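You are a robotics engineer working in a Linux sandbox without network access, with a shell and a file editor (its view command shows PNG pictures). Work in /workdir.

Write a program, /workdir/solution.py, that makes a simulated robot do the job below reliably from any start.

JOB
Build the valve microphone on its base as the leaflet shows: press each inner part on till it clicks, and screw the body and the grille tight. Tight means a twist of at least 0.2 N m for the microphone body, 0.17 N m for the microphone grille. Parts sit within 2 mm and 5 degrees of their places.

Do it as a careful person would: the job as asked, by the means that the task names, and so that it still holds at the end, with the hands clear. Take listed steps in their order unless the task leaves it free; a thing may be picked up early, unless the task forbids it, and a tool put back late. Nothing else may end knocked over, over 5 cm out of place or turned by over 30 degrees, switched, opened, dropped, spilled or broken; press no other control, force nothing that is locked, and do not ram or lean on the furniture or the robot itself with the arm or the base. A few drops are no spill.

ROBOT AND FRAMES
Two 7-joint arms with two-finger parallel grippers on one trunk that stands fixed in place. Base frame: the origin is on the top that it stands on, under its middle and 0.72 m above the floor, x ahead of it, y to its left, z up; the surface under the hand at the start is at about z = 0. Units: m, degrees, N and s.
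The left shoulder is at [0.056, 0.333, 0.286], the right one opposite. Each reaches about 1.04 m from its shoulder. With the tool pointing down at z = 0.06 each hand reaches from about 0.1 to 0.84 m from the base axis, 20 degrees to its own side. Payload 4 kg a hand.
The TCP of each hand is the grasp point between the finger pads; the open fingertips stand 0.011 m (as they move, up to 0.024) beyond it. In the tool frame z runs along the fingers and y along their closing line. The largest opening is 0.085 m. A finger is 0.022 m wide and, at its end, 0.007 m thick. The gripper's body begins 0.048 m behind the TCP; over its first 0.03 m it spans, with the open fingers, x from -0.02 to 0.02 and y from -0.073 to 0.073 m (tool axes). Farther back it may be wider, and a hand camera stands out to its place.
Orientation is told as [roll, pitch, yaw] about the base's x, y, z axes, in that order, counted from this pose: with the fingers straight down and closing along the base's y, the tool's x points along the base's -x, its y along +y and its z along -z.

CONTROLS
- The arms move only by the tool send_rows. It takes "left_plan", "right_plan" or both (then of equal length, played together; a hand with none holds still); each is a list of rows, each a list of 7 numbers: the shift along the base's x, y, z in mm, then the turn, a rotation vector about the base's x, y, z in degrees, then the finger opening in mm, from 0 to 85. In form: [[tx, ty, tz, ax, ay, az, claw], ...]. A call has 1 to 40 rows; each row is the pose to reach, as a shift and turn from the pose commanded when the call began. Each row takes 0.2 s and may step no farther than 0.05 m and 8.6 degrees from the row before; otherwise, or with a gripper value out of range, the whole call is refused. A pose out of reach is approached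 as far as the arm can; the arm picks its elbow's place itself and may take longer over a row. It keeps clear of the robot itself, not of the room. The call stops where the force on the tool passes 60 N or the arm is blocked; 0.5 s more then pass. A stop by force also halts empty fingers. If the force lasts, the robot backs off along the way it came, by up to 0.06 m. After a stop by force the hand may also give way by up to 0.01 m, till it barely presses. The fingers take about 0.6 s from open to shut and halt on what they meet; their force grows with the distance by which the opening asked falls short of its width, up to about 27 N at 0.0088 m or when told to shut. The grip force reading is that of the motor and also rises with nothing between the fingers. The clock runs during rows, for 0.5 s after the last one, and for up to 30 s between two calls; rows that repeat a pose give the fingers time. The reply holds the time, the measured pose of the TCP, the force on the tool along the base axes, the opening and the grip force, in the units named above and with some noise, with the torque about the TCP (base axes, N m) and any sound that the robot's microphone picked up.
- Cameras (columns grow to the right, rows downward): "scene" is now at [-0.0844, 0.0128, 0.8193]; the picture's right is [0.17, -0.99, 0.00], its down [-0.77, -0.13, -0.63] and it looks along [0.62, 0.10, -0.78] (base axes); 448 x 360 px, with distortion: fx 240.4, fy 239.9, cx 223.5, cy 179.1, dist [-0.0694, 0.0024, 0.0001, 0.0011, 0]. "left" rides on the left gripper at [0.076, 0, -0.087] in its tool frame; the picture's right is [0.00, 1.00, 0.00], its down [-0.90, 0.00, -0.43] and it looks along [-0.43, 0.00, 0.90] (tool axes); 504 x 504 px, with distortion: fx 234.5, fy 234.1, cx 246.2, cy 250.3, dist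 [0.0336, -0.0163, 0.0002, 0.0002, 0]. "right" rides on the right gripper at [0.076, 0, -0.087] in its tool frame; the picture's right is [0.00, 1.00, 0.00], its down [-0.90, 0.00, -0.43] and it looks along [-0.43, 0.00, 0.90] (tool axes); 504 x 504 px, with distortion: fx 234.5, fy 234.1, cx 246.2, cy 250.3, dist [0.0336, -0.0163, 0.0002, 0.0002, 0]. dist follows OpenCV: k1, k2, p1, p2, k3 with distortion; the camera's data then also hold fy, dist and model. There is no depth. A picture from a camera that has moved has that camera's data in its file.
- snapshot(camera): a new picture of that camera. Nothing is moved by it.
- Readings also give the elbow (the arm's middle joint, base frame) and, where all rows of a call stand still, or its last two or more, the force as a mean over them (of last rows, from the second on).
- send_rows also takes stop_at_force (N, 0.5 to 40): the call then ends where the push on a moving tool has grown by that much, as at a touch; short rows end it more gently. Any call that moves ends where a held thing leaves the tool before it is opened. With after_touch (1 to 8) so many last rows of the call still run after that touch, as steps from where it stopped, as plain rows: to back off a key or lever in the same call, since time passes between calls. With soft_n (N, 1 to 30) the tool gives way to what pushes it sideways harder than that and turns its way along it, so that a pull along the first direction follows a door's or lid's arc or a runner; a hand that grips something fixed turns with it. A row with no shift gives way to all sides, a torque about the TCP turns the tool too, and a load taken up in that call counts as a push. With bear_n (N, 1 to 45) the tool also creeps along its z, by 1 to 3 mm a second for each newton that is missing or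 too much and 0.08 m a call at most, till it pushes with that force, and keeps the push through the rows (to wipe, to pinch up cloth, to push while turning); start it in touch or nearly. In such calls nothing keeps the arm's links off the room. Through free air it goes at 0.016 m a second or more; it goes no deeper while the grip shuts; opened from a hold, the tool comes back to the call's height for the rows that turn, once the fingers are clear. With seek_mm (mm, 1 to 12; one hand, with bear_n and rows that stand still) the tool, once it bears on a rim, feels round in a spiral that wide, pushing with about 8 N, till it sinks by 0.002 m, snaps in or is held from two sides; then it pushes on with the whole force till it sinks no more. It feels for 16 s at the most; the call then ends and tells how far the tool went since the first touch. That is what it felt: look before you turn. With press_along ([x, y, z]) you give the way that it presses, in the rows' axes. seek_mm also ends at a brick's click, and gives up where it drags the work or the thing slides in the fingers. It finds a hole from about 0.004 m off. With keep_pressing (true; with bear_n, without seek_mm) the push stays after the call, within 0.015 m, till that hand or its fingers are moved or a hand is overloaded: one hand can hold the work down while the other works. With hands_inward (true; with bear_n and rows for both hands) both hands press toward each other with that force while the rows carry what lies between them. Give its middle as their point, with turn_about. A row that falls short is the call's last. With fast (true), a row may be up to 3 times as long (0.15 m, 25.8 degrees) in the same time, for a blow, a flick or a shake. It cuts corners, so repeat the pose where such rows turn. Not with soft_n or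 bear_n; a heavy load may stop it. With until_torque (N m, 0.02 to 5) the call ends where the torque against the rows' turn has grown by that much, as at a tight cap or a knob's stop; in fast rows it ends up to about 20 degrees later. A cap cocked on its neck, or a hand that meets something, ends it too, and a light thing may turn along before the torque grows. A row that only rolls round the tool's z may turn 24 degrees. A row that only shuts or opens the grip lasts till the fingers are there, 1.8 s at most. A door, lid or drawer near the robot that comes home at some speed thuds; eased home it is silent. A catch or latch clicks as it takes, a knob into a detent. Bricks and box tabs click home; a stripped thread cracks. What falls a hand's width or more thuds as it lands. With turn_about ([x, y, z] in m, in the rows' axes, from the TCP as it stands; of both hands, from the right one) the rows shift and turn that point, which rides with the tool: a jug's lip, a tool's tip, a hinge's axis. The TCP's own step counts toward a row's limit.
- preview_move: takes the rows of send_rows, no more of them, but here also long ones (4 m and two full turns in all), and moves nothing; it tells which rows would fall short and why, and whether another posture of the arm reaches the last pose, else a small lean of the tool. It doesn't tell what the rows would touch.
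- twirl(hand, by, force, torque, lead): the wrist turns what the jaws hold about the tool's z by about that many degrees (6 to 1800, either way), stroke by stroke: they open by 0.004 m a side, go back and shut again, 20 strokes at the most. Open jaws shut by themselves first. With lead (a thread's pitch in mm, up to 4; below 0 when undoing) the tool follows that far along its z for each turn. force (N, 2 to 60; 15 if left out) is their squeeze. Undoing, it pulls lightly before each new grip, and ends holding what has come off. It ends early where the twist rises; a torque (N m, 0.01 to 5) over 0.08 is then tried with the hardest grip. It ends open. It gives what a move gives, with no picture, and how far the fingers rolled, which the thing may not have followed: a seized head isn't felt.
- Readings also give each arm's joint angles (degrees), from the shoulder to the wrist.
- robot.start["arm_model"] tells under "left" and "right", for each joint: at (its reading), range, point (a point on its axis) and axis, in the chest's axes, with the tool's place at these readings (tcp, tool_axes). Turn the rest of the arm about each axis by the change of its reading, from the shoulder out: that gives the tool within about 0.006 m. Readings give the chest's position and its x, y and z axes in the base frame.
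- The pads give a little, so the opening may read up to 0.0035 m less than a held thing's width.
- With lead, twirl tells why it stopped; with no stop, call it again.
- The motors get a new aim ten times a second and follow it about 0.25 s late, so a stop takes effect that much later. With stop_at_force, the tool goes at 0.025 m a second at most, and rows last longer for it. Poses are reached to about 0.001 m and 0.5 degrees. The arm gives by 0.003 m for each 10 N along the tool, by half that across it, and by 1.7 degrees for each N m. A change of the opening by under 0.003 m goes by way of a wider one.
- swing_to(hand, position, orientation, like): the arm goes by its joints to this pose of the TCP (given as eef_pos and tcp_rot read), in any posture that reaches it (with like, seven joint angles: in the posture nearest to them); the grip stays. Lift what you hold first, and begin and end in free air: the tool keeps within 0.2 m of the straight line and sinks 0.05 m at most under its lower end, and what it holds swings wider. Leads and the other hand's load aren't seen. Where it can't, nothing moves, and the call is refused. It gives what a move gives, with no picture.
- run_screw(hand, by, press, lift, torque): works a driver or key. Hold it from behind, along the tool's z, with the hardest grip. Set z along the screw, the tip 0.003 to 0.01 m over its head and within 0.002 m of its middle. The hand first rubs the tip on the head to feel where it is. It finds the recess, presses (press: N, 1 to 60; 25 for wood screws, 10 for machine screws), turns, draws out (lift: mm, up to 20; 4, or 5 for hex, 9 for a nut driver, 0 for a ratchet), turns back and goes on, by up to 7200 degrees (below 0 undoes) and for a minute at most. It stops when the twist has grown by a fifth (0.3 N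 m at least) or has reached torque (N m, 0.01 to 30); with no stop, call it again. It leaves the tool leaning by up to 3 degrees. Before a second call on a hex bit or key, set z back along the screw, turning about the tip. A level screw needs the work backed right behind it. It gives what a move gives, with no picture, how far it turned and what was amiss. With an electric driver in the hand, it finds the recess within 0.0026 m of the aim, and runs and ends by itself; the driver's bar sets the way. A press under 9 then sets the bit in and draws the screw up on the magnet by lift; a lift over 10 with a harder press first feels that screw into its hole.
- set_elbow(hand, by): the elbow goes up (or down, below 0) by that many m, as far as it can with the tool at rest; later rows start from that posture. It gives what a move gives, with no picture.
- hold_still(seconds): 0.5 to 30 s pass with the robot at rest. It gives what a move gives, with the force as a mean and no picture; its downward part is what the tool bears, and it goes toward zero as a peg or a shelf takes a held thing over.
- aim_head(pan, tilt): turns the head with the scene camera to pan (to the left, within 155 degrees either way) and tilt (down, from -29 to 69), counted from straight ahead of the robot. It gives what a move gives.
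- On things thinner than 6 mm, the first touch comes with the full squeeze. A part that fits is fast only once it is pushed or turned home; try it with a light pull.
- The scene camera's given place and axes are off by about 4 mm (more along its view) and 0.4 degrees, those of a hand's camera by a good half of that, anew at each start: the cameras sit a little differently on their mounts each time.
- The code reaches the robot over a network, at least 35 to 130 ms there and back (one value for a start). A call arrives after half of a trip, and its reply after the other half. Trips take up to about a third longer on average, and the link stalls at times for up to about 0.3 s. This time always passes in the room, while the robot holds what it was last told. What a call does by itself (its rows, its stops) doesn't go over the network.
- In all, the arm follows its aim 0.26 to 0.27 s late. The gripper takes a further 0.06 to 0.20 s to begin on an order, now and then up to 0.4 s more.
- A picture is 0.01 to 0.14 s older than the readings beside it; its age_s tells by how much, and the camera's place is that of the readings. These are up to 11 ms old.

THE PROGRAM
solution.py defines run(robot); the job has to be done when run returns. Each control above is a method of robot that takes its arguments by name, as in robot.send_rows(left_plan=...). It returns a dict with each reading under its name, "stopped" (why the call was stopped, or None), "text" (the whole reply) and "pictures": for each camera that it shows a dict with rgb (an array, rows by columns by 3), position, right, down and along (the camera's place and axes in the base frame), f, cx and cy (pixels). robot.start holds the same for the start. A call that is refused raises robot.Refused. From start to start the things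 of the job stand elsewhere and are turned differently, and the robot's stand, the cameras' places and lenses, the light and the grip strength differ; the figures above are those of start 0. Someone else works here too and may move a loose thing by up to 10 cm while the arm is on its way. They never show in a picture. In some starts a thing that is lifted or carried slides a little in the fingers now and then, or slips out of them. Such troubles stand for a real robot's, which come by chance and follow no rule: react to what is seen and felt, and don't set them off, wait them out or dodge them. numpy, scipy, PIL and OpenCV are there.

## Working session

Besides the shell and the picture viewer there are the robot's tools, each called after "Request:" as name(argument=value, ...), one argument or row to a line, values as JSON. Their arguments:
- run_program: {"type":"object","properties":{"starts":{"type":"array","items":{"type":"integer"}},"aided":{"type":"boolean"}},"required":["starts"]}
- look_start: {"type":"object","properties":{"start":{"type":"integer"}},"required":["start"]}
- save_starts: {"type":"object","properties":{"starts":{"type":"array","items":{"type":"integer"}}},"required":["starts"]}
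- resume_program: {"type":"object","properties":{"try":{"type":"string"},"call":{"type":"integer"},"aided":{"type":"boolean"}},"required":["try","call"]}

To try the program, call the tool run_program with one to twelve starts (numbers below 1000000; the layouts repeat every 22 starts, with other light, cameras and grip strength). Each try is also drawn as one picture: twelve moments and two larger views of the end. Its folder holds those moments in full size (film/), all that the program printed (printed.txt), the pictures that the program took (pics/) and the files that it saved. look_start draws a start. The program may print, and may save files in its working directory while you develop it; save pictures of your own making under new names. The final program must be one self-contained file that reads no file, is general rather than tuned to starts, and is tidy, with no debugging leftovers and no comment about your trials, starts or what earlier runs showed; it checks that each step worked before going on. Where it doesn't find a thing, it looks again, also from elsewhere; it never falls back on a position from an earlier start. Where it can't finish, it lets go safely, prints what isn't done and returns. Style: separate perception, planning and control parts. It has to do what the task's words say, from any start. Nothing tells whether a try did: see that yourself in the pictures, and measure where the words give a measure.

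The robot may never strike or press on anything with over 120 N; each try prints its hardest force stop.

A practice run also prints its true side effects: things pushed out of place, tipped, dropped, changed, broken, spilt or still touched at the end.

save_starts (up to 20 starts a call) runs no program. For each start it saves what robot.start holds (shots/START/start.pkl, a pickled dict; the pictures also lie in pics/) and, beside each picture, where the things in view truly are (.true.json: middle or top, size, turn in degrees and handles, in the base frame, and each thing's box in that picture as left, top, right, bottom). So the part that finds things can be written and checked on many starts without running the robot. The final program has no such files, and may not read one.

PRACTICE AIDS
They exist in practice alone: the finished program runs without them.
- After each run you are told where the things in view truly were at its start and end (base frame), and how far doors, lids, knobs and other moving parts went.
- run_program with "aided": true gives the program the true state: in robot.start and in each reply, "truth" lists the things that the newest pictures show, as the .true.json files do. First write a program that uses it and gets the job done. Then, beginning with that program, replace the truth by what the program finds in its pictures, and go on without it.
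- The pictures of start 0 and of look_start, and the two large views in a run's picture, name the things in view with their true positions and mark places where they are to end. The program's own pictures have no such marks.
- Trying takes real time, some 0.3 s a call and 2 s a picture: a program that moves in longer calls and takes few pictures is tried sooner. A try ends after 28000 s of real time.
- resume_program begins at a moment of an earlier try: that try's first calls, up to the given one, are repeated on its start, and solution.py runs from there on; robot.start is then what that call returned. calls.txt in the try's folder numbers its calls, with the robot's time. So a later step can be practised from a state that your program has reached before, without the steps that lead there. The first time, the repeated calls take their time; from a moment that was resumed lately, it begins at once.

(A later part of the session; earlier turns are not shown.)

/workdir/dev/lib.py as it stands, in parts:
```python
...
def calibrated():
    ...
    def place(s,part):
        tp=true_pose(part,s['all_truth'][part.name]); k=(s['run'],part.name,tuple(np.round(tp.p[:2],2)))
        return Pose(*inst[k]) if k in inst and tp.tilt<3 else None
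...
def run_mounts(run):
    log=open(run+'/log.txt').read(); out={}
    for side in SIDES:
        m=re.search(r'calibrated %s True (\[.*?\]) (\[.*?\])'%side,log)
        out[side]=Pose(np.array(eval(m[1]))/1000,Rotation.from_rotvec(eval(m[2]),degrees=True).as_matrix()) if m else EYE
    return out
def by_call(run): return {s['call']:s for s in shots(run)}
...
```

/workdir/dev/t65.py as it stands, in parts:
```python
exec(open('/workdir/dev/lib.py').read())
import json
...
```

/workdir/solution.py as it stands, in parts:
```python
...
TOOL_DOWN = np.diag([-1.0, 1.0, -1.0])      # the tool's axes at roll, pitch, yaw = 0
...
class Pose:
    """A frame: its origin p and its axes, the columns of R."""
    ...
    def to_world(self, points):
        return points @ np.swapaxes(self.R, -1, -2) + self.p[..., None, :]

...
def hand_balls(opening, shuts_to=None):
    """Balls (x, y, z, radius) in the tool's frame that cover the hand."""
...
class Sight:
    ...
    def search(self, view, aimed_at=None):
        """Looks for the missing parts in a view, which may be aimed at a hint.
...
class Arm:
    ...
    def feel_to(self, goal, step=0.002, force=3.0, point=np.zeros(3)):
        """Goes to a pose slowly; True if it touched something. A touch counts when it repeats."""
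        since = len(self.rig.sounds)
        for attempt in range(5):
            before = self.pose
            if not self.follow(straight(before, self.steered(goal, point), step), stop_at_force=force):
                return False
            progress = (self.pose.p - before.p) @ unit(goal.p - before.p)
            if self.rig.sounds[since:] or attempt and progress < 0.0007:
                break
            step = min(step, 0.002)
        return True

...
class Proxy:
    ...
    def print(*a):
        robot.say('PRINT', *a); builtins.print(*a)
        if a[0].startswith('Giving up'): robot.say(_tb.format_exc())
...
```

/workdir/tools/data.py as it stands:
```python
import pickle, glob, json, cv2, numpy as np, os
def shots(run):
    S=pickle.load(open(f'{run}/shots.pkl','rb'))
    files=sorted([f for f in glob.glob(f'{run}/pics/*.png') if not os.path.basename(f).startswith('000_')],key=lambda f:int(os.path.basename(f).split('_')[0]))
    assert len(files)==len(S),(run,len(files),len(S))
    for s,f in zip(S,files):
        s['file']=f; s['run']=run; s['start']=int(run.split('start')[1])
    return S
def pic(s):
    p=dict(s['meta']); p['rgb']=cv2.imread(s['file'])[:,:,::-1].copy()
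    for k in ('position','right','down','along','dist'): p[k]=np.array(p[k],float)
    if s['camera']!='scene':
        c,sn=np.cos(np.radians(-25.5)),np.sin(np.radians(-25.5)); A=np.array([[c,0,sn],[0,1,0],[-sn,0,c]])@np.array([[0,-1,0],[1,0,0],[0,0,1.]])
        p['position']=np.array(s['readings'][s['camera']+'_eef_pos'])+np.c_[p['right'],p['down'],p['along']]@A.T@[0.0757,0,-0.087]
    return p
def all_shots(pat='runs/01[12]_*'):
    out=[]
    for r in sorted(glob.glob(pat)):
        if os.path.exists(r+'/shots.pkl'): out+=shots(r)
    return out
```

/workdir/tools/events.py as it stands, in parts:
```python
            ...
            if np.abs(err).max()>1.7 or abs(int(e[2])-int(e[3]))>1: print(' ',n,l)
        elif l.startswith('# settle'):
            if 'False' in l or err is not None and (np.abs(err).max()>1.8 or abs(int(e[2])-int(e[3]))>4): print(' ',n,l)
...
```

Request:
run_program(
  starts=[264,265,266,268,269,270,275,278],
  aided=true,
)

```text
start 264: the program ran to its end; ended at 769 s after 358 calls; force stops 0; side effects: none; picture: runs/032_start264/film.png
truly, at the start (base frame, m): microphone base middle [0.583, 0.27, 0.018], turned -2.0 degrees; output transformer middle [0.83, 0.319, 0.017], turned -167.0 degrees; round circuit board middle [0.77, 0.173, 0.01], turned 152.0 degrees; microphone valve middle [1.013, 0.03, 0.027], turned -152.0 degrees; valve damper middle [0.595, 0.018, 0.008], turned 131.0 degrees; microphone body middle [0.399, 0.327, 0.057], turned -36.0 degrees; capsule mount middle [0.338, 0.236, 0.011], turned 136.0 degrees; microphone capsule middle [0.341, 0.127, 0.033], turned 45.0 degrees; microphone grille middle [0.367, 0.053, 0.046], turned -142.0 degrees; microphone shell board middle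 [0.342, 0.122, 0.01], turned -176.0 degrees
truly, at the end (base frame, m): microphone base middle [0.583, 0.27, 0.018], turned -2.0 degrees; output transformer middle [0.83, 0.319, 0.017], turned -167.0 degrees; round circuit board middle [0.77, 0.173, 0.01], turned 152.0 degrees; microphone valve middle [1.013, 0.03, 0.027], turned -152.0 degrees; valve damper middle [0.72, 0.33, 0.008], turned 89.0 degrees; microphone body middle [0.399, 0.327, 0.057], turned -36.0 degrees; capsule mount middle [0.338, 0.236, 0.011], turned 136.0 degrees; microphone capsule middle [0.51, 0.051, 0.007], turned -112.0 degrees; microphone grille middle [0.368, 0.053, 0.046], turned -142.0 degrees
Trying again: the fingers met something on their way to the microphone capsule.
Trying again: the fingers met something on their way to the microphone capsule.
Trying again: no hand can take the microphone valve.
Trying again: no hand can take the microphone valve.
Trying again: no hand can take the microphone valve.
Trying again: no hand can take the microphone valve.
Trying again: no hand can take the microphone valve.
Trying again: no hand can take the microphone valve.
Giving up: test over.
Not mounted: output transformer, round circuit board, microphone valve, valve damper, microphone body, capsule mount, microphone capsule, microphone grille.

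start 265: the program ran to its end; ended at 1330 s after 620 calls; force stops 0; side effects: vmic valve broken; picture: runs/032_start265/film.png
truly, at the start (base frame, m): microphone base middle [0.489, 0.2, 0.018], turned 112.0 degrees; output transformer middle [0.667, 0.132, 0.017], turned -173.0 degrees; round circuit board middle [0.748, 0.176, 0.019], turned -156.0 degrees; microphone valve middle [0.799, 0.278, 0.027], turned 128.0 degrees; valve damper middle [0.944, 0.135, 0.008], turned -37.0 degrees; microphone body middle [0.394, 0.049, 0.057], turned -35.0 degrees; capsule mount middle [0.264, 0.019, 0.011], turned -77.0 degrees; microphone capsule middle [0.31, 0.19, 0.024], turned -113.0 degrees; microphone grille middle [0.201, 0.281, 0.037], turned 111.0 degrees; microphone leaflet middle [0.609, -0.194, 0.133], turned 179.0 degrees; microphone shell board middle [0.219, 0.126, 0.01], turned 180.0 degrees
truly, at the end (base frame, m): microphone base middle [0.489, 0.2, 0.018], turned 112.0 degrees; output transformer middle [0.667, 0.132, 0.017], turned -173.0 degrees; round circuit board middle [0.748, 0.176, 0.019], turned -156.0 degrees; valve damper middle [0.391, 0.301, 0.008], turned 20.0 degrees; microphone body middle [0.394, 0.049, 0.057], turned -35.0 degrees; capsule mount middle [0.264, 0.019, 0.011], turned -77.0 degrees; microphone capsule middle [0.213, 0.201, 0.016], turned -143.0 degrees; microphone grille middle [0.201, 0.281, 0.037], turned 111.0 degrees
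Trying again: the fingers met something on their way to the microphone capsule.
Trying again: the fingers met something on their way to the microphone capsule.
Trying again: the fingers met something on their way to the microphone capsule.
Trying again: the fingers met something on their way to the microphone capsule.
Trying again: the fingers met something on their way to the microphone capsule.
Trying again: the fingers met something on their way to the microphone capsule.
Giving up: test over.
Not mounted: output transformer, round circuit board, microphone valve, valve damper, microphone body, capsule mount, microphone capsule, microphone grille.

start 266: the program ran to its end; ended at 1502 s after 672 calls; force stops 0; side effects: none; picture: runs/032_start266/film.png
truly, at the start (base frame, m): microphone base middle [0.575, -0.097, 0.018], turned -174.0 degrees; output transformer middle [0.457, -0.514, 0.017], turned 119.0 degrees; round circuit board middle [0.453, -0.415, 0.019], turned -72.0 degrees; microphone valve middle [0.456, -0.25, 0.027], turned -173.0 degrees; valve damper middle [0.386, -0.416, 0.012], turned -110.0 degrees; microphone body middle [0.349, 0.029, 0.057], turned 134.0 degrees; capsule mount middle [0.46, 0.152, 0.02], turned -11.0 degrees; microphone capsule middle [0.341, 0.255, 0.024], turned 56.0 degrees; microphone grille middle [0.595, 0.158, 0.037], turned -87.0 degrees; microphone insides board middle [0.48, -0.39, 0.009], turned 90.0 degrees; microphone shell board middle [0.48, 0.23, 0.01], turned 90.0 degrees; microphone leaflet middle [0.178, -0.045, 0.133], turned 86.0 degrees
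truly, at the end (base frame, m): microphone base middle [0.575, -0.097, 0.018], turned -174.0 degrees; output transformer middle [0.457, -0.514, 0.017], turned 119.0 degrees; round circuit board middle [0.455, -0.416, 0.019], turned -73.0 degrees; microphone valve middle [0.456, -0.25, 0.027], turned -173.0 degrees; valve damper middle [0.51, 0.36, 0.008], turned 15.0 degrees; microphone body middle [0.349, 0.029, 0.057], turned 134.0 degrees; capsule mount middle [0.457, 0.149, 0.02], turned -12.0 degrees; microphone capsule middle [0.63, 0.33, 0.024], turned -74.0 degrees; microphone grille middle [0.595, 0.158, 0.037], turned -87.0 degrees; microphone shell board middle [0.479, 0.226, 0.01], turned 88.0 degrees
Trying again: the fingers met something on their way to the microphone capsule.
Trying again: the fingers met something on their way to the microphone capsule.
Trying again: the fingers met something on their way to the microphone capsule.
Trying again: the microphone capsule could not be taken ready for mounting.
Trying again: the microphone capsule could not be taken ready for mounting.
Trying again: the fingers met something on their way to the microphone capsule.
Trying again: the fingers met something on their way to the microphone capsule.
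Trying again: the fingers met something on their way to the microphone capsule.
CRASH SystemExit('dev time cap')

start 268: the program ran to its end; ended at 1501 s after 618 calls; force stops 0; side effects: none; picture: runs/032_start268/film.png
truly, at the start (base frame, m): microphone base middle [0.509, -0.021, 0.018], turned 67.0 degrees; output transformer middle [0.276, -0.249, 0.02], turned -29.0 degrees; round circuit board middle [0.12, -0.141, 0.014], turned 47.0 degrees; microphone valve middle [0.331, -0.225, 0.027], turned -24.0 degrees; valve damper middle [0.402, 0.086, 0.008], turned -63.0 degrees; microphone body middle [0.684, 0.264, 0.066], turned -41.0 degrees; capsule mount middle [0.699, 0.182, 0.02], turned -58.0 degrees; microphone capsule middle [0.461, 0.201, 0.024], turned -28.0 degrees; microphone grille middle [0.538, 0.165, 0.037], turned 148.0 degrees; microphone leaflet middle [0.224, 0.207, 0.133], turned 44.0 degrees; microphone shell board middle [0.692, 0.263, 0.01], turned 27.0 degrees; microphone insides board middle [0.239, -0.15, 0.009], turned 44.0 degrees
truly, at the end (base frame, m): microphone base middle [0.509, -0.021, 0.018], turned 67.0 degrees; output transformer middle [0.276, -0.25, 0.021], turned -28.0 degrees; round circuit board middle [0.124, -0.138, 0.014], turned 62.0 degrees; microphone valve middle [0.243, -0.121, 0.02], turned 105.0 degrees; valve damper middle [0.402, 0.086, 0.008], turned -63.0 degrees; microphone body middle [0.684, 0.264, 0.066], turned -41.0 degrees; capsule mount middle [0.604, 0.458, 0.011], turned 118.0 degrees; microphone capsule middle [0.336, -0.205, 0.007], turned -53.0 degrees; microphone grille middle [0.538, 0.165, 0.037], turned 148.0 degrees
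Trying again: the fingers met something on their way to the microphone capsule.
CRASH SystemExit('dev time cap')

start 269: the program ran to its end; ended at 911 s after 427 calls; force stops 0; side effects: none; picture: runs/032_start269/film.png
truly, at the start (base frame, m): microphone base middle [0.473, 0.116, 0.018], turned 177.0 degrees; output transformer middle [0.272, -0.142, 0.026], turned -62.0 degrees; round circuit board middle [0.371, 0.005, 0.01], turned 123.0 degrees; microphone valve middle [0.298, 0.079, 0.027], turned -143.0 degrees; valve damper middle [0.482, -0.206, 0.008], turned 127.0 degrees; microphone body middle [0.8, 0.233, 0.057], turned -20.0 degrees; capsule mount middle [0.794, 0.377, 0.015], turned 31.0 degrees; microphone capsule middle [0.675, 0.129, 0.024], turned 92.0 degrees; microphone grille middle [0.627, 0.204, 0.037], turned 66.0 degrees; microphone shell board middle [0.703, 0.324, 0.01], turned 47.0 degrees; microphone leaflet middle [0.279, 0.283, 0.133], turned 51.0 degrees; microphone insides board middle [0.246, -0.147, 0.009], turned 37.0 degrees
truly, at the end (base frame, m): microphone base middle [0.473, 0.116, 0.018], turned 177.0 degrees; output transformer middle [0.63, 0.0, 0.017], turned 92.0 degrees; round circuit board middle [0.371, 0.005, 0.01], turned 123.0 degrees; microphone valve middle [0.298, 0.079, 0.027], turned -143.0 degrees; valve damper middle [0.482, -0.206, 0.008], turned 127.0 degrees; microphone body middle [0.8, 0.233, 0.057], turned -20.0 degrees; capsule mount middle [0.57, 0.511, 0.011], turned 120.0 degrees; microphone capsule middle [0.693, 0.172, 0.007], turned 133.0 degrees; microphone grille middle [0.581, 0.233, 0.037], turned 67.0 degrees
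Giving up: test over.
Not mounted: output transformer, round circuit board, microphone valve, valve damper, microphone body, capsule mount, microphone capsule, microphone grille.

start 270: the program ran to its end; ended at 1115 s after 547 calls; force stops 0; side effects: none; picture: runs/032_start270/film.png
truly, at the start (base frame, m): microphone base middle [0.596, 0.131, 0.018], turned 4.0 degrees; output transformer middle [0.67, -0.002, 0.017], turned -41.0 degrees; round circuit board middle [0.765, 0.288, 0.01], turned 116.0 degrees; microphone valve middle [0.578, 0.019, 0.027], turned -60.0 degrees; valve damper middle [0.734, 0.132, 0.008], turned -110.0 degrees; microphone body middle [0.351, 0.258, 0.057], turned 176.0 degrees; capsule mount middle [0.173, -0.01, 0.011], turned 133.0 degrees; microphone capsule middle [0.1, 0.155, 0.024], turned -162.0 degrees; microphone grille middle [0.498, 0.299, 0.037], turned 60.0 degrees; microphone leaflet middle [0.541, -0.181, 0.133], turned -167.0 degrees; microphone shell board middle [0.22, 0.13, 0.01], turned 180.0 degrees
truly, at the end (base frame, m): microphone base middle [0.596, 0.131, 0.018], turned 4.0 degrees; output transformer middle [0.391, 0.091, 0.017], turned -37.0 degrees; round circuit board middle [0.765, 0.288, 0.01], turned 116.0 degrees; microphone valve middle [0.578, 0.019, 0.027], turned -60.0 degrees; valve damper middle [0.21, 0.271, 0.008], turned 129.0 degrees; microphone body middle [0.351, 0.258, 0.057], turned 176.0 degrees; capsule mount middle [0.173, -0.01, 0.011], turned 133.0 degrees; microphone capsule middle [0.494, 0.181, 0.007], turned -154.0 degrees; microphone grille middle [0.498, 0.299, 0.037], turned 60.0 degrees
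Trying again: the fingers met something on their way to the microphone capsule.
Trying again: the microphone capsule slipped out of the fingers.
Trying again: the fingers met something on their way to the microphone capsule.
Trying again: the microphone capsule slipped out of the fingers.
Trying again: the fingers met something on their way to the output transformer.
Trying again: the output transformer slipped out of the fingers.
Giving up: test over.
Not mounted: output transformer, round circuit board, microphone valve, valve damper, microphone body, capsule mount, microphone capsule, microphone grille.

start 275: the program ran to its end; ended at 1316 s after 617 calls; force stops 0; side effects: none; picture: runs/032_start275/film.png
truly, at the start (base frame, m): microphone base middle [0.43, -0.059, 0.018], turned 87.0 degrees; output transformer middle [0.408, -0.363, 0.026], turned 61.0 degrees; round circuit board middle [0.613, -0.188, 0.01], turned -164.0 degrees; microphone valve middle [0.362, -0.184, 0.027], turned 62.0 degrees; valve damper middle [0.437, -0.232, 0.008], turned 127.0 degrees; microphone body middle [0.645, 0.281, 0.057], turned -126.0 degrees; capsule mount middle [0.389, 0.302, 0.02], turned 59.0 degrees; microphone capsule middle [0.647, 0.106, 0.024], turned -26.0 degrees; microphone grille middle [0.684, 0.001, 0.037], turned 110.0 degrees; microphone shell board middle [0.464, 0.245, 0.01], turned 89.0 degrees; microphone leaflet middle [0.185, 0.003, 0.133], turned 87.0 degrees; microphone insides board middle [0.481, -0.409, 0.009], turned 92.0 degrees
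truly, at the end (base frame, m): microphone base middle [0.43, -0.059, 0.018], turned 87.0 degrees; output transformer middle [0.408, -0.363, 0.026], turned 61.0 degrees; round circuit board middle [0.613, -0.188, 0.01], turned -164.0 degrees; microphone valve middle [0.489, -0.792, 0.011], turned -93.0 degrees; valve damper middle [0.437, -0.232, 0.008], turned 127.0 degrees; microphone body middle [0.645, 0.281, 0.057], turned -126.0 degrees; capsule mount middle [0.481, 0.121, 0.011], turned -28.0 degrees; microphone capsule middle [0.527, 0.258, 0.016], turned 73.0 degrees; microphone grille middle [0.684, 0.001, 0.037], turned 110.0 degrees
Trying again: the fingers did not close on the microphone capsule.
Trying again: the fingers did not close on the microphone capsule.
Trying again: the fingers met something on their way to the microphone capsule.
Trying again: the fingers met something on their way to the microphone capsule.
Trying again: the fingers met something on their way to the microphone capsule.
Trying again: the fingers met something on their way to the microphone capsule.
Trying again: the fingers met something on their way to the microphone capsule.
Trying again: the capsule mount slipped out of the fingers.
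Giving up: test over.
Not mounted: output transformer, round circuit board, microphone valve, valve damper, microphone body, capsule mount, microphone capsule, microphone grille.

start 278: the program ran to its end; ended at 1501 s after 666 calls; force stops 0; side effects: vmic valve broken; picture: runs/032_start278/film.png
truly, at the start (base frame, m): microphone base middle [0.567, 0.277, 0.018], turned -153.0 degrees; output transformer middle [0.92, 0.035, 0.017], turned -107.0 degrees; round circuit board middle [0.808, 0.27, 0.01], turned -69.0 degrees; microphone valve middle [0.695, 0.18, 0.027], turned 7.0 degrees; valve damper middle [0.595, 0.142, 0.008], turned 155.0 degrees; microphone body middle [0.426, 0.022, 0.057], turned 25.0 degrees; capsule mount middle [0.293, 0.067, 0.02], turned -133.0 degrees; microphone capsule middle [0.282, 0.002, 0.024], turned -7.0 degrees; microphone grille middle [0.338, 0.26, 0.037], turned 85.0 degrees; microphone leaflet middle [0.571, -0.188, 0.133], turned -164.0 degrees; microphone shell board middle [0.22, 0.13, 0.01], turned 180.0 degrees
truly, at the end (base frame, m): microphone base middle [0.567, 0.277, 0.018], turned -153.0 degrees; output transformer middle [0.92, 0.035, 0.017], turned -107.0 degrees; round circuit board middle [0.42, 0.151, 0.01], turned -85.0 degrees; microphone valve middle [11.447, 0.143, -60.739], turned -138.0 degrees; valve damper middle [0.595, 0.142, 0.008], turned 155.0 degrees; microphone body middle [0.426, 0.022, 0.057], turned 25.0 degrees; capsule mount middle [0.292, 0.068, 0.02], turned -132.0 degrees; microphone capsule middle [0.244, 0.169, 0.022], turned 165.0 degrees; microphone grille middle [0.338, 0.26, 0.037], turned 85.0 degrees
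Trying again: the fingers met something on their way to the microphone capsule.
Trying again: no hand can take the microphone capsule.
Trying again: the fingers met something on their way to the microphone capsule.
CRASH SystemExit('dev time cap')
```

```bash
cd /workdir && cp dev/final_029.py solution.py; cat > dev/t66.py <<'EOF'
exec(open('/workdir/dev/lib.py').read())
for run in sorted(glob.glob('runs/032_*')):
    print(run); S=by_call(run); L=open(run+'/log.txt').read().split('\n'); part=None; last=None; touch=None; g=None; st=None; pre=False
    for l in L:
        m=re.match(r'(\d+) snapshot \w+ (pre|look) (.*)',l)
        if m: last=S[int(m[1])]; part=m[3]; pre=m[2]=='pre'
        if part!='microphone capsule': continue
        if l.startswith('# settle'): st=l[17:]
        if l.startswith('# grasp'):
            t=last['all_truth'][part]; print('\n  z=%.0f'%(t['centre'][2]*1000),st[st.index('err'):],l[8:l.rindex(')')].replace("'",'').replace(', None, 0.0',''),end=' '); touch=None
        m=re.search(r'p=(\[.*?\]) r=(\[.*?\]).* o=([\d.]+)',l)
        if m and pre and 'stop_at_force' in l and 'stopped' in l:
            tool=Pose(np.array(eval(m[1])),Rotation.from_euler('xyz',eval(m[2]),degrees=True).as_matrix()@TOOL_DOWN); b=hand_balls(float(m[3])); z=tool.to_world(b[:,:3])[:,2]-b[:,3]
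            touch='touch tips %.0f/%.0f'%(z[b[:,1]>0].min()*1000,z[b[:,1]<0].min()*1000)
        elif m and touch: print(touch,end=' '); touch=None; pre=False
        if l.startswith('# PRINT Trying'): print('X',l[22:45],end=' ')
        if l.startswith('# RESULT'): print(l[2:16],end=' '); pre=False
    print()
EOF
python3 dev/t66.py; grep -h RESULT runs/032_*/log.txt | awk '{print $3,$4}' | sort | uniq -c
```

```text
runs/032_start264

  z=33 err=[-1.1, -0.4, 0.0] tilt 0/0 (left, 3.1, 0.012, 0.036, slant 0 RESULT fetched 
  z=23 err=[-0.6, -0.1, -0.1] tilt 64/63 (left, 4.6, 0.012, 0.036, slant 45 RESULT fetched 
  z=16 err=[0.1, -0.2, -0.3] tilt 93/92 (left, 12.9, 0.034, 0.046, slant 90 touch tips 16/16 X the fingers met somethi 
  z=16 err=[0.2, -0.4, 0.1] tilt 92/92 (left, 11.6, 0.034, 0.046, slant 90 touch tips 16/16 X the fingers met somethi 
  z=16 err=[0.2, -0.3, -0.1] tilt 92/92 (left, 16.5, 0.034, 0.046, slant 90 touch tips 16/15 RESULT fetched 
  z=23 err=[1.6, -2.3, -8.3] tilt 89/111 (left, 14.7, 0.034, 0.046, slant 45 RESULT fetched 
runs/032_start265

  z=24 err=[-0.5, -0.2, -0.0] tilt 0/0 (left, 0.8, 0.012, 0.036, slant 0 RESULT fetched 
  z=23 err=[-0.2, -0.6, 0.6] tilt 64/63 (left, 3.1, 0.012, 0.036, slant 30 RESULT fetched 
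  z=28 err=[3.5, -1.6, -4.0] tilt 0/46 (right, 3.1, 0.012, 0.036, slant 0 RESULT fetched 
  z=16 err=[-0.1, -0.2, -0.1] tilt 90/92 (right, 8.5, 0.034, 0.058, slant 70 touch tips 16/17 X the fingers met somethi 
  z=16 err=[0.1, -0.4, -0.5] tilt 90/92 (left, 9.8, 0.034, 0.058, slant 45 touch tips 16/17 X the fingers met somethi 
  z=16 err=[0.2, -0.4, 0.2] tilt 90/92 (left, 12.0, 0.034, 0.058, slant 45 touch tips 16/15 X the fingers met somethi 
  z=16 err=[0.2, -0.5, 0.2] tilt 90/92 (right, 11.7, 0.034, 0.058, slant 60 touch tips 17/16 X the fingers met somethi 
  z=16 err=[-0.3, -0.5, -0.3] tilt 90/92 (right, 13.2, 0.034, 0.058, slant 70 touch tips 16/14 X the fingers met somethi 
  z=16 err=[0.1, -0.6, -0.6] tilt 90/92 (right, 13.5, 0.034, 0.058, slant 60 touch tips 18/15 X the fingers met somethi RESULT FAILED  
runs/032_start266

  z=24 err=[0.3, 0.6, -0.0] tilt 0/0 (right, 1.6, 0.012, 0.036, slant 0 RESULT fetched 
  z=16 err=[-0.5, -0.6, -0.5] tilt 91/92 (right, 8.9, 0.034, 0.058, slant 90 touch tips 18/17 X the fingers met somethi 
  z=16 err=[-0.4, -0.2, -0.7] tilt 92/92 (right, 9.1, 0.034, 0.058, slant 70 RESULT fetched 
  z=21 err=[7.9, 11.3, -2.2] tilt 83/102 (right, 11.7, 0.034, 0.058, slant 30 touch tips 31/8 X the fingers met somethi 
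  z=21 err=[0.8, -0.1, 0.4] tilt 102/102 (left, 11.7, 0.034, 0.058, slant 60 touch tips 21/9 X the fingers met somethi 
  z=21 err=[0.7, 1.6, 0.0] tilt 88/102 (left, 15.5, 0.034, 0.058, slant 45 RESULT fetched X the microphone capsule  X the microphone capsule  
  z=20 err=[0.7, 0.1, 0.3] tilt 88/91 (right, 14.1, 0.034, 0.046, slant 70 touch tips 33/8 X the fingers met somethi 
  z=20 err=[0.3, -0.2, 0.5] tilt 92/91 (right, 12.0, 0.034, 0.058, slant 70 touch tips 9/26 X the fingers met somethi 
  z=20 err=[0.0, -0.5, 1.1] tilt 91/91 (left, 15.4, 0.034, 0.058, slant 45 touch tips 9/28 X the fingers met somethi 
  z=20 err=[0.8, -0.1, 0.4] tilt 91/91 (left, 18.9, 0.034, 0.046, slant 45 touch tips 8/24 RESULT fetched 
runs/032_start268

  z=24 err=[-0.2, 0.3, -0.0] tilt 0/0 (right, 1.4, 0.012, 0.036, slant 0 RESULT fetched 
  z=23 err=[0.3, 0.1, 0.1] tilt 64/63 (right, 4.8, 0.012, 0.036, slant 60 touch tips 17/16 RESULT fetched 
  z=23 err=[-0.3, 0.2, 0.0] tilt 64/63 (right, 3.5, 0.012, 0.036, slant 15 RESULT fetched 
  z=7 err=[-0.5, -0.5, 0.2] tilt 92/92 (right, 13.2, 0.034, 0.058, slant 90 touch tips 20/23 X the fingers met somethi       2 FAILED capsule
      5 FAILED valve
      2 fetched board
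     30 fetched capsule
     12 fetched damper
      8 fetched mount
      6 fetched transformer
      4 fetched valveTraceback (most recent call last):
  File "/workdir/dev/t66.py", line 10, in <module>
    t=last['all_truth'][part]; print('\n  z=%.0f'%(t['centre'][2]*1000),st[st.index('err'):],l[8:l.rindex(')')].replace("'",'').replace(', None, 0.0',''),end=' '); touch=None
                                                                                                 ~~~~~~~~^^^^^
ValueError: substring not found
```

```bash
cd /workdir && sed -i "s/l\[8:l.rindex(')')\]/l[8:-5]/" dev/t66.py && python3 dev/t66.py | sed -n '/start268/,$p' | grep -v '^$' | cut -c1-200; grep -h "RESULT FAILED valve" runs/032_*/log.txt | cut -c1-230; grep -n "^#" runs/032_start266/log.txt | sed -n '/RESULT fetched capsule 1/,/could not be taken/p' | cut -c1-150 | head -40
```

```text
runs/032_start268
  z=24 err=[-0.2, 0.3, -0.0] tilt 0/0 (right, 1.4, 0.012, 0.036, slant 0) RESULT fetched 
  z=23 err=[0.3, 0.1, 0.1] tilt 64/63 (right, 4.8, 0.012, 0.036, slant 60) touch tips 17/16 RESULT fetched 
  z=23 err=[-0.3, 0.2, 0.0] tilt 64/63 (right, 3.5, 0.012, 0.036, slant 15) RESULT fetched 
  z=7 err=[-0.5, -0.5, 0.2] tilt 92/92 (right, 13.2, 0.034, 0.058, slant 90) touch tips 20/23 X the fingers met somethi 
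  z=7 err=[-0.7, -0.3, 0.3] tilt 92/92 None 
  z=7 err=[-0.5, -0.4, -0.4] tilt 91/92 (left, 15.2, 0.034, 0.058, slant 90) touch tips 9/10 RESULT fetched 
runs/032_start269
  z=24 err=[-0.6, -0.5, -0.0] tilt 0/0 (left, 0.8, 0.012, 0.036, slant 0) RESULT fetched 
  z=23 err=[0.3, -0.2, -0.6] tilt 64/63 (left, 6.1, 0.012, 0.036, slant 30) touch tips 19/19 RESULT fetched 
  z=16 err=[0.1, -0.3, -0.5] tilt 91/92 (left, 11.2, 0.034, 0.046, slant 70) 
  z=16 err=[-0.2, -0.6, -0.0] tilt 92/92 (left, 9.4, 0.034, 0.058, slant 70) RESULT fetched 
  z=23 err=[1.2, 0.9, -6.5] tilt 89/112 (left, 13.3, 0.034, 0.046, slant 45) touch tips 9/17 RESULT fetched 
runs/032_start270
  z=24 err=[-0.4, -0.3, -0.0] tilt 0/0 (left, 4.3, 0.034, 0.058, slant 30) RESULT fetched 
  z=16 err=[-0.1, -0.3, -0.0] tilt 90/92 (left, 7.6, 0.034, 0.058, slant 60) RESULT fetched 
  z=16 err=[-0.7, -0.1, -0.1] tilt 91/92 (left, 8.8, 0.034, 0.058, slant 60) touch tips 12/12 X the fingers met somethi 
  z=16 err=[-0.3, -0.1, 0.1] tilt 91/92 (left, 13.4, 0.034, 0.058, slant 60) touch tips 11/10 X the microphone capsule  
  z=16 err=[-0.1, -0.2, 0.2] tilt 92/92 (right, 11.8, 0.034, 0.058, slant 70, [0.42, 0.12, 0.0], 0.0) touch tips 16/13 X the fingers met somethi 
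  z=16 err=[-0.2, -0.5, -0.5] tilt 90/92 (right, 13.3, 0.034, 0.058, slant 70, [0.42, 0.12, 0.0], 0.0) touch tips 16/15 
  z=14 err=[-0.0, -0.6, -0.1] tilt 64/63 (left, 8.8, 0.012, 0.036, slant 60) RESULT fetched 
  z=16 err=[-0.3, -0.3, 0.3] tilt 93/92 (right, 6.5, 0.034, 0.058, slant 90, [0.38, 0.1, 0.01], 90.0) X the microphone capsule  
  z=7 err=[0.2, -0.0, -0.7] tilt 91/92 (left, 12.8, 0.034, 0.058, slant 90) RESULT fetched 
runs/032_start275
  z=24 err=[0.1, 0.2, -0.0] tilt 0/0 (left, 2.2, 0.012, 0.036, slant 0) RESULT fetched 
  z=14 err=[0.2, -0.3, 0.1] tilt 64/63 (left, 4.8, 0.012, 0.036, slant 15) 
  z=14 err=[0.3, -0.2, 0.2] tilt 65/63 (left, 5.0, 0.012, 0.036, slant 15) 
  z=14 err=[0.1, -0.1, 0.0] tilt 65/63 (left, 5.1, 0.012, 0.036, slant 15) RESULT fetched 
  z=23 err=[-0.3, -0.3, -0.3] tilt 64/63 (right, 5.4, 0.012, 0.036, slant 45) X the fingers did not clo 
  z=23 err=[0.2, 0.2, 0.3] tilt 64/63 (right, 4.3, 0.012, 0.036, slant 30) RESULT fetched 
  z=18 err=[-0.2, 0.0, -0.3] tilt 87/83 (right, 12.5, 0.034, 0.058, slant 70) touch tips 23/9 X the fingers did not clo 
  z=16 err=[-0.7, 0.3, 0.2] tilt 90/92 (right, 9.4, 0.034, 0.058, slant 60) touch tips 13/12 X the fingers met somethi 
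  z=16 err=[-0.7, 0.2, 0.2] tilt 91/92 (left, 11.6, 0.034, 0.058, slant 70) touch tips 9/16 X the fingers met somethi 
  z=16 err=[-0.5, 0.1, 0.0] tilt 93/92 (left, 12.1, 0.034, 0.058, slant 70) touch tips 10/17 X the fingers met somethi 
  z=16 err=[-0.5, 0.2, -0.2] tilt 93/92 (right, 16.2, 0.034, 0.058, slant 60) touch tips 11/12 X the fingers met somethi 
  z=16 err=[-0.4, 0.1, -0.5] tilt 91/92 (left, 13.0, 0.034, 0.058, slant 70) touch tips 14/12 X the fingers met somethi RESULT FAILED  
runs/032_start278
  z=24 err=[-0.0, -0.1, -0.0] tilt 0/0 (left, 1.0, 0.012, 0.036, slant 0) RESULT fetched 
  z=23 err=[-1.0, 0.2, -0.0] tilt 64/63 (left, 3.0, 0.012, 0.036, slant 30) RESULT fetched 
  z=16 err=[-0.3, 0.1, 0.0] tilt 91/92 (right, 7.2, 0.034, 0.058, slant 90, [0.37, 0.17, 0.01], 90.0) touch tips 17/17 
  z=7 err=[-0.6, -0.2, 0.6] tilt 91/92 (left, 10.7, 0.034, 0.058, slant 90) RESULT fetched 
  z=22 err=[5.2, -4.4, -5.1] tilt 88/102 (left, 17.3, 0.034, 0.046, slant 70) touch tips 9/24 X the fingers met somethi 
  z=22 err=[3.2, -4.3, -9.6] tilt 86/102 None X no hand can take the mi 
  z=22 err=[-0.4, -0.7, -4.8] tilt 90/102 (left, 8.9, 0.034, 0.058, slant 45) RESULT fetched touch tips 30/8 X the fingers met somethi 
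# RESULT FAILED valve the microphone valve could not be mounted {'name': 'microphone valve', 'centre': [1.013, 0.03, 0.027], 'size': [0.021, 0.021, 0.053], 'yaw': -152.0, 'tilt': 0, 'foot_top_z': [0.0, 0.053]}
# RESULT FAILED valve the microphone valve is not to be found {'name': 'microphone valve', 'centre': [11.437, 0.15, -60.734], 'size': [0.021, 0.021, 0.053], 'yaw': 79.0, 'tilt': 137, 'foot_top_z': [-60.762, -60.706]}
# RESULT FAILED valve the microphone valve is not to be found {'name': 'microphone valve', 'centre': [0.252, -0.148, 0.02], 'size': [0.021, 0.021, 0.053], 'yaw': -75.0, 'tilt': 90, 'foot_top_z': [0.005, 0.034]}
# RESULT FAILED valve the microphone valve is not to be found {'name': 'microphone valve', 'centre': [0.489, -0.792, 0.011], 'size': [0.021, 0.021, 0.053], 'yaw': -93.0, 'tilt': 90, 'foot_top_z': [-0.004, 0.025]}
# RESULT FAILED valve the microphone valve is not to be found {'name': 'microphone valve', 'centre': [11.447, 0.143, -60.739], 'size': [0.021, 0.021, 0.053], 'yaw': -138.0, 'tilt': 163, 'foot_top_z': [-60.768, -60.709]}
261:# RESULT fetched capsule 1
265:# LOSE capsule {'name': 'microphone capsule', 'centre': [0.52, 0.263, 0.021], 'size': [0.034, 0.014, 0.048], 'yaw': -21.0, 'tilt': 102, 'foot_top_
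267:# TESTDROP microphone capsule
268:# ====== microphone capsule {'name': 'microphone capsule', 'centre': [0.52, 0.263, 0.021], 'size': [0.034, 0.014, 0.048], 'yaw': -21.0, 'tilt': 10
272:# searched 0.5s missing ['capsule'] hints [('capsule', 0.77)] unsearched 419
275:#   hint capsule 0.77 refuted err=[10.7, -5.9, 4.0] tilt 0/91
276:# searched 1.7s missing ['capsule'] hints [] unsearched 381
279:# searched 1.8s missing ['capsule'] hints [] unsearched 337
282:# searched 0.5s missing ['capsule'] hints [] unsearched 311
285:# searched 1.0s missing ['capsule'] hints [('capsule', 0.62), ('capsule', 0.56)] unsearched 268
288:#   hint capsule 0.62 refuted err=[78.0, -87.4, 4.0] tilt 0/91
289:#   hint capsule 0.56 refuted err=[77.9, -88.2, 4.0] tilt 0/91
290:# searched 1.8s missing ['capsule'] hints [] unsearched 268
293:# searched 1.5s missing ['capsule'] hints [] unsearched 262
296:# searched 0.4s missing ['capsule'] hints [] unsearched 242
299:# searched 1.6s missing ['capsule'] hints [] unsearched 223
303:# searched 0.9s missing ['capsule'] hints [] unsearched 180
306:# searched 0.9s missing ['capsule'] hints [] unsearched 166
309:# searched 0.9s missing ['capsule'] hints [] unsearched 159
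312:# searched 1.8s missing ['capsule'] hints [] unsearched 156
315:# searched 0.4s missing ['capsule'] hints [] unsearched 105
321:# searched 0.0s missing ['capsule'] hints [] unsearched 103
325:# searched 1.9s missing ['capsule'] hints [] unsearched 80
328:# searched 1.3s missing ['capsule'] hints [] unsearched 48
331:# searched 0.0s missing ['capsule'] hints [] unsearched 46
335:# searched 0.4s missing ['capsule'] hints [('capsule', 0.89)] unsearched 403
338:#   hint capsule 0.89 refuted err=[5.8, 0.1, -2.6] tilt 90/91
339:# searched 1.2s missing ['capsule'] hints [] unsearched 374
343:# searched 0.8s missing ['capsule'] hints [] unsearched 332
347:# searched 0.4s missing ['capsule'] hints [('capsule', 0.93)] unsearched 309
350:#   hint capsule 0.93 FOUND err=[1.5, -1.4, 0.3] tilt 88/91?
351:# searched 0.7s missing [] hints [] unsearched 304
358:# settle capsule False [0.37, 1.02] err=[0.7, 0.2, -1.0] tilt 88/91
359:# LOSE capsule {'name': 'microphone capsule', 'centre': [0.497, 0.251, 0.02], 'size': [0.034, 0.014, 0.048], 'yaw': -153.0, 'tilt': 91, 'foot_top_
360:# searched 0.5s missing ['capsule'] hints [('capsule', 1.04)] unsearched 435
363:#   hint capsule 1.04 FOUND err=[1.4, -0.6, 0.6] tilt 89/91
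364:# searched 0.7s missing [] hints [] unsearched 400
371:# settle capsule False [0.37, 1.01] err=[-0.7, 0.4, -3.9] tilt 91/91
372:# LOSE capsule {'name': 'microphone capsule', 'centre': [0.497, 0.251, 0.02], 'size': [0.034, 0.014, 0.048], 'yaw': -153.0, 'tilt': 91, 'foot_top_
373:# searched 0.4s missing ['capsule'] hints [('capsule', 1.03)] unsearched 435
```

```bash
cd /workdir && for r in 270 275; do grep -n "slipped out" -B11 runs/032_start$r/log.txt | grep -v "snapshot\|# held" | sed -e 's/F=.*o=/o=/' -e 's/ q=\[[^]]*\]//' | cut -c1-190; done; echo; grep -n "^#" runs/032_start268/log.txt | grep -i "valve" | tail -22 | cut -c1-140
```

```text
171-# settle capsule True [0.94] err=[-1.5, -0.2, 0.1] tilt 91/92
172-112 t=246.8  l 3x[16.9,12.0,-34.0,2.7,3.3,0.1,58.0]  p=[0.216,0.1321,0.0657] r=[0.7,-31.1,49.1] o=0.0583 
174-# settle capsule True [0.92] err=[-0.8, 0.4, 0.1] tilt 91/92
175-114 t=249.0  l 7x[7.7,9.6,-20.2,0.0,0.0,0.0,58.0] {'stop_at_force': 3.0} p=[0.2237,0.1418,0.0461] r=[0.7,-31.1,49.1] o=0.0583 
176-115 t=250.9  l 6x[5.2,6.2,-14.2,0.0,0.0,0.0,58.0] {'stop_at_force': 3.0} p=[0.2279,0.1485,0.0325] r=[0.7,-31.1,49.1] o=0.0583 ['stopped in row 6 (left hand): the force on the tool change
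177-116 t=251.9  l 2x[1.0,-0.5,-0.6,0.0,0.0,0.0,58.0] {'stop_at_force': 3.0} p=[0.2286,0.148,0.033] r=[0.8,-31.1,49.1] o=0.0588 
178-117 t=253.7  l 3x[0.0,0.0,0.0,0.0,0.0,0.0,24.0]  p=[0.2285,0.1483,0.0372] r=[1.6,-31.3,48.6] o=0.0333 
179-118 t=255.0  l 4x[0.0,0.0,30.0,0.0,0.0,0.0,24.0]  p=[0.2293,0.1476,0.0548] r=[0.8,-31.2,49.1] o=0.0238 ['stopped in row 4 (left hand): the held thing left the tool']
180-119 t=256.4  l 3x[0.0,0.0,0.0,0.0,0.0,0.0,58.0]  p=[0.2292,0.1475,0.0548] r=[0.8,-31.1,49.1] o=0.0577 
181:# PRINT Trying again: the microphone capsule slipped out of the fingers.
--
313-# settle capsule True [0.95] err=[-0.1, -0.4, 0.3] tilt 93/92
314-221 t=474.0  r 3x[1.8,-3.5,-46.2,1.6,2.1,0.0,58.0]  p=[0.2358,0.1414,0.0677] r=[-1.3,-2.7,-126.1] o=0.0585 
316-# settle capsule True [0.72] err=[-0.1, -0.1, 0.3] tilt 93/92
317-223 t=476.2  r 7x[-1.4,-1.2,-20.4,0.0,0.0,0.0,58.0] {'stop_at_force': 3.0} p=[0.2336,0.14,0.0476] r=[-1.3,-2.8,-126.1] o=0.0585 
318-224 t=477.8  r 5x[0.3,-0.2,-13.1,0.0,0.0,0.0,58.0] {'stop_at_force': 3.0} p=[0.2342,0.1388,0.0347] r=[-1.3,-2.7,-126.1] o=0.0585 
319-225 t=479.4  r 3x[0.0,0.0,0.0,0.0,0.0,0.0,24.0]  p=[0.2325,0.1429,0.0389] r=[-1.8,-2.4,-125.8] o=0.0338 
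320-226 t=480.8  r 4x[0.0,0.0,30.0,0.0,0.0,0.0,24.0]  p=[0.2341,0.1391,0.0644] r=[-1.3,-2.7,-126.1] o=0.0338 
321-227 t=482.2 swing_to r   p=[0.3502,0.1719,0.2001] r=[-0.7,10.7,-123.3] o=0.0245 
322-228 t=483.8  r 3x[0.0,0.0,0.0,0.0,0.0,0.0,58.0]  p=[0.3504,0.172,0.2002] r=[-0.7,10.8,-123.3] o=0.0585 
323:# PRINT Trying again: the microphone capsule slipped out of the fingers.
--
525-379 t=791.7  r 3x[0.0,0.0,0.0,0.0,0.0,0.0,54.0]  p=[0.2387,0.2266,0.1138] r=[-16.0,-19.7,-32.7] o=0.0544 
527-# settle transformer True [1.0] err=[0.4, -0.3, -0.1] tilt 90/90
528-381 t=793.1  r 3x[6.7,-18.4,-40.3,0.1,0.0,-0.1,54.0]  p=[0.2457,0.2069,0.0738] r=[-16.0,-19.7,-32.7] o=0.0544 
530-# settle transformer True [1.07] err=[0.7, -0.5, -0.1] tilt 90/90
531-383 t=795.3  r 7x[2.4,-7.6,-20.0,0.0,0.0,0.0,54.0] {'stop_at_force': 3.0} p=[0.2482,0.2002,0.053] r=[-16.0,-19.7,-32.7] o=0.0544 
532-384 t=796.9  r 5x[1.6,-6.5,-11.7,0.0,0.0,0.0,54.0] {'stop_at_force': 3.0} p=[0.2497,0.1933,0.0411] r=[-16.0,-19.7,-32.7] o=0.0544 
533-385 t=798.5  r 3x[0.0,0.0,0.0,0.0,0.0,0.0,20.0]  p=[0.2494,0.1934,0.0414] r=[-16.0,-19.7,-33.0] o=0.0295 
534-386 t=799.8  r 4x[0.0,0.0,30.0,0.0,0.0,0.0,20.0]  p=[0.25,0.1941,0.0722] r=[-15.9,-19.7,-33.0] o=0.0205 
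535-387 t=801.2  r 3x[0.0,0.0,0.0,0.0,0.0,0.0,54.0]  p=[0.2501,0.194,0.0714] r=[-15.9,-19.7,-33.0] o=0.0545 
536:# PRINT Trying again: the output transformer slipped out of the fingers.
458-324 t=689.3  l 4x[-0.2,0.1,-60.5,0.2,-0.1,-0.1,43.0]  p=[0.39,0.3113,0.0661] r=[-0.4,0.0,165.1] o=0.0434 
460-# settle mount True [0.88] err=[0.3, 0.6, -0.5] tilt 0/0
461-326 t=691.1  l 5x[0.0,0.3,-14.0,0.0,0.0,0.0,43.0] {'stop_at_force': 3.0} p=[0.39,0.3113,0.0519] r=[-0.4,0.0,165.1] o=0.0434 
462-327 t=692.3  l 3x[0.0,0.3,-5.6,0.0,0.0,0.0,43.0] {'stop_at_force': 3.0} p=[0.39,0.3119,0.0461] r=[-0.4,0.0,165.1] o=0.0434 
463-328 t=693.9  l 3x[0.0,0.0,0.0,0.0,0.0,0.0,9.0]  p=[0.3901,0.3119,0.0466] r=[-0.3,0.1,165.1] o=0.0186 
464-329 t=695.2  l 4x[0.0,0.0,30.0,0.0,0.0,0.0,9.0]  p=[0.3896,0.3119,0.0767] r=[-0.4,0.1,165.1] o=0.0186 
465-# RESULT fetched mount 2
466-330 t=697.7 swing_to l   p=[0.4853,0.2162,0.2] r=[-0.2,0.1,-174.0] o=0.0186 
467-331 t=700.4 swing_to l   p=[0.5067,-0.2701,0.1865] r=[31.4,-3.9,-159.8] o=0.0089 ['heard: thud','stopped (left hand): the held thing left the tool']
468-332 t=702.0  l 3x[0.0,0.0,0.0,0.0,0.0,0.0,43.0]  p=[0.5082,-0.268,0.1861] r=[31.2,-3.7,-159.7] o=0.0433 
469:# PRINT Trying again: the capsule mount slipped out of the fingers.

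795:# searched 0.8s missing ['valve'] hints [('valve', 0.6)] unsearched 244
798:#   hint valve 0.6 refuted err=[305.2, 148.4, 2.6] tilt 90/90
799:# searched 0.8s missing ['valve'] hints [] unsearched 236
802:# searched 0.6s missing ['valve'] hints [] unsearched 233
805:# searched 0.2s missing ['valve'] hints [] unsearched 221
809:# searched 0.7s missing ['valve'] hints [] unsearched 198
813:# searched 0.8s missing ['valve'] hints [] unsearched 181
817:# searched 0.0s missing ['valve'] hints [] unsearched 179
822:# searched 0.3s missing ['valve'] hints [] unsearched 117
826:# searched 0.2s missing ['valve'] hints [] unsearched 113
829:# searched 0.2s missing ['valve'] hints [] unsearched 108
832:# searched 0.2s missing ['valve'] hints [] unsearched 71
837:# searched 0.0s missing ['valve'] hints [] unsearched 56
840:# searched 0.0s missing ['valve'] hints [] unsearched 53
843:# searched 0.0s missing ['valve'] hints [] unsearched 52
882:# searched 0.3s missing ['valve', 'mount'] hints [('mount', 0.92)] unsearched 393
886:# searched 0.5s missing ['valve'] hints [] unsearched 373
889:# searched 0.0s missing ['valve'] hints [] unsearched 337
892:# searched 0.0s missing ['valve'] hints [('valve', 0.84)] unsearched 302
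895:#   hint valve 0.84 refuted err=[436.1, 334.1, 6.5] tilt 0/90
896:# searched 0.5s missing ['valve'] hints [] unsearched 277
899:# searched 0.0s missing ['valve'] hints [] unsearched 270
```

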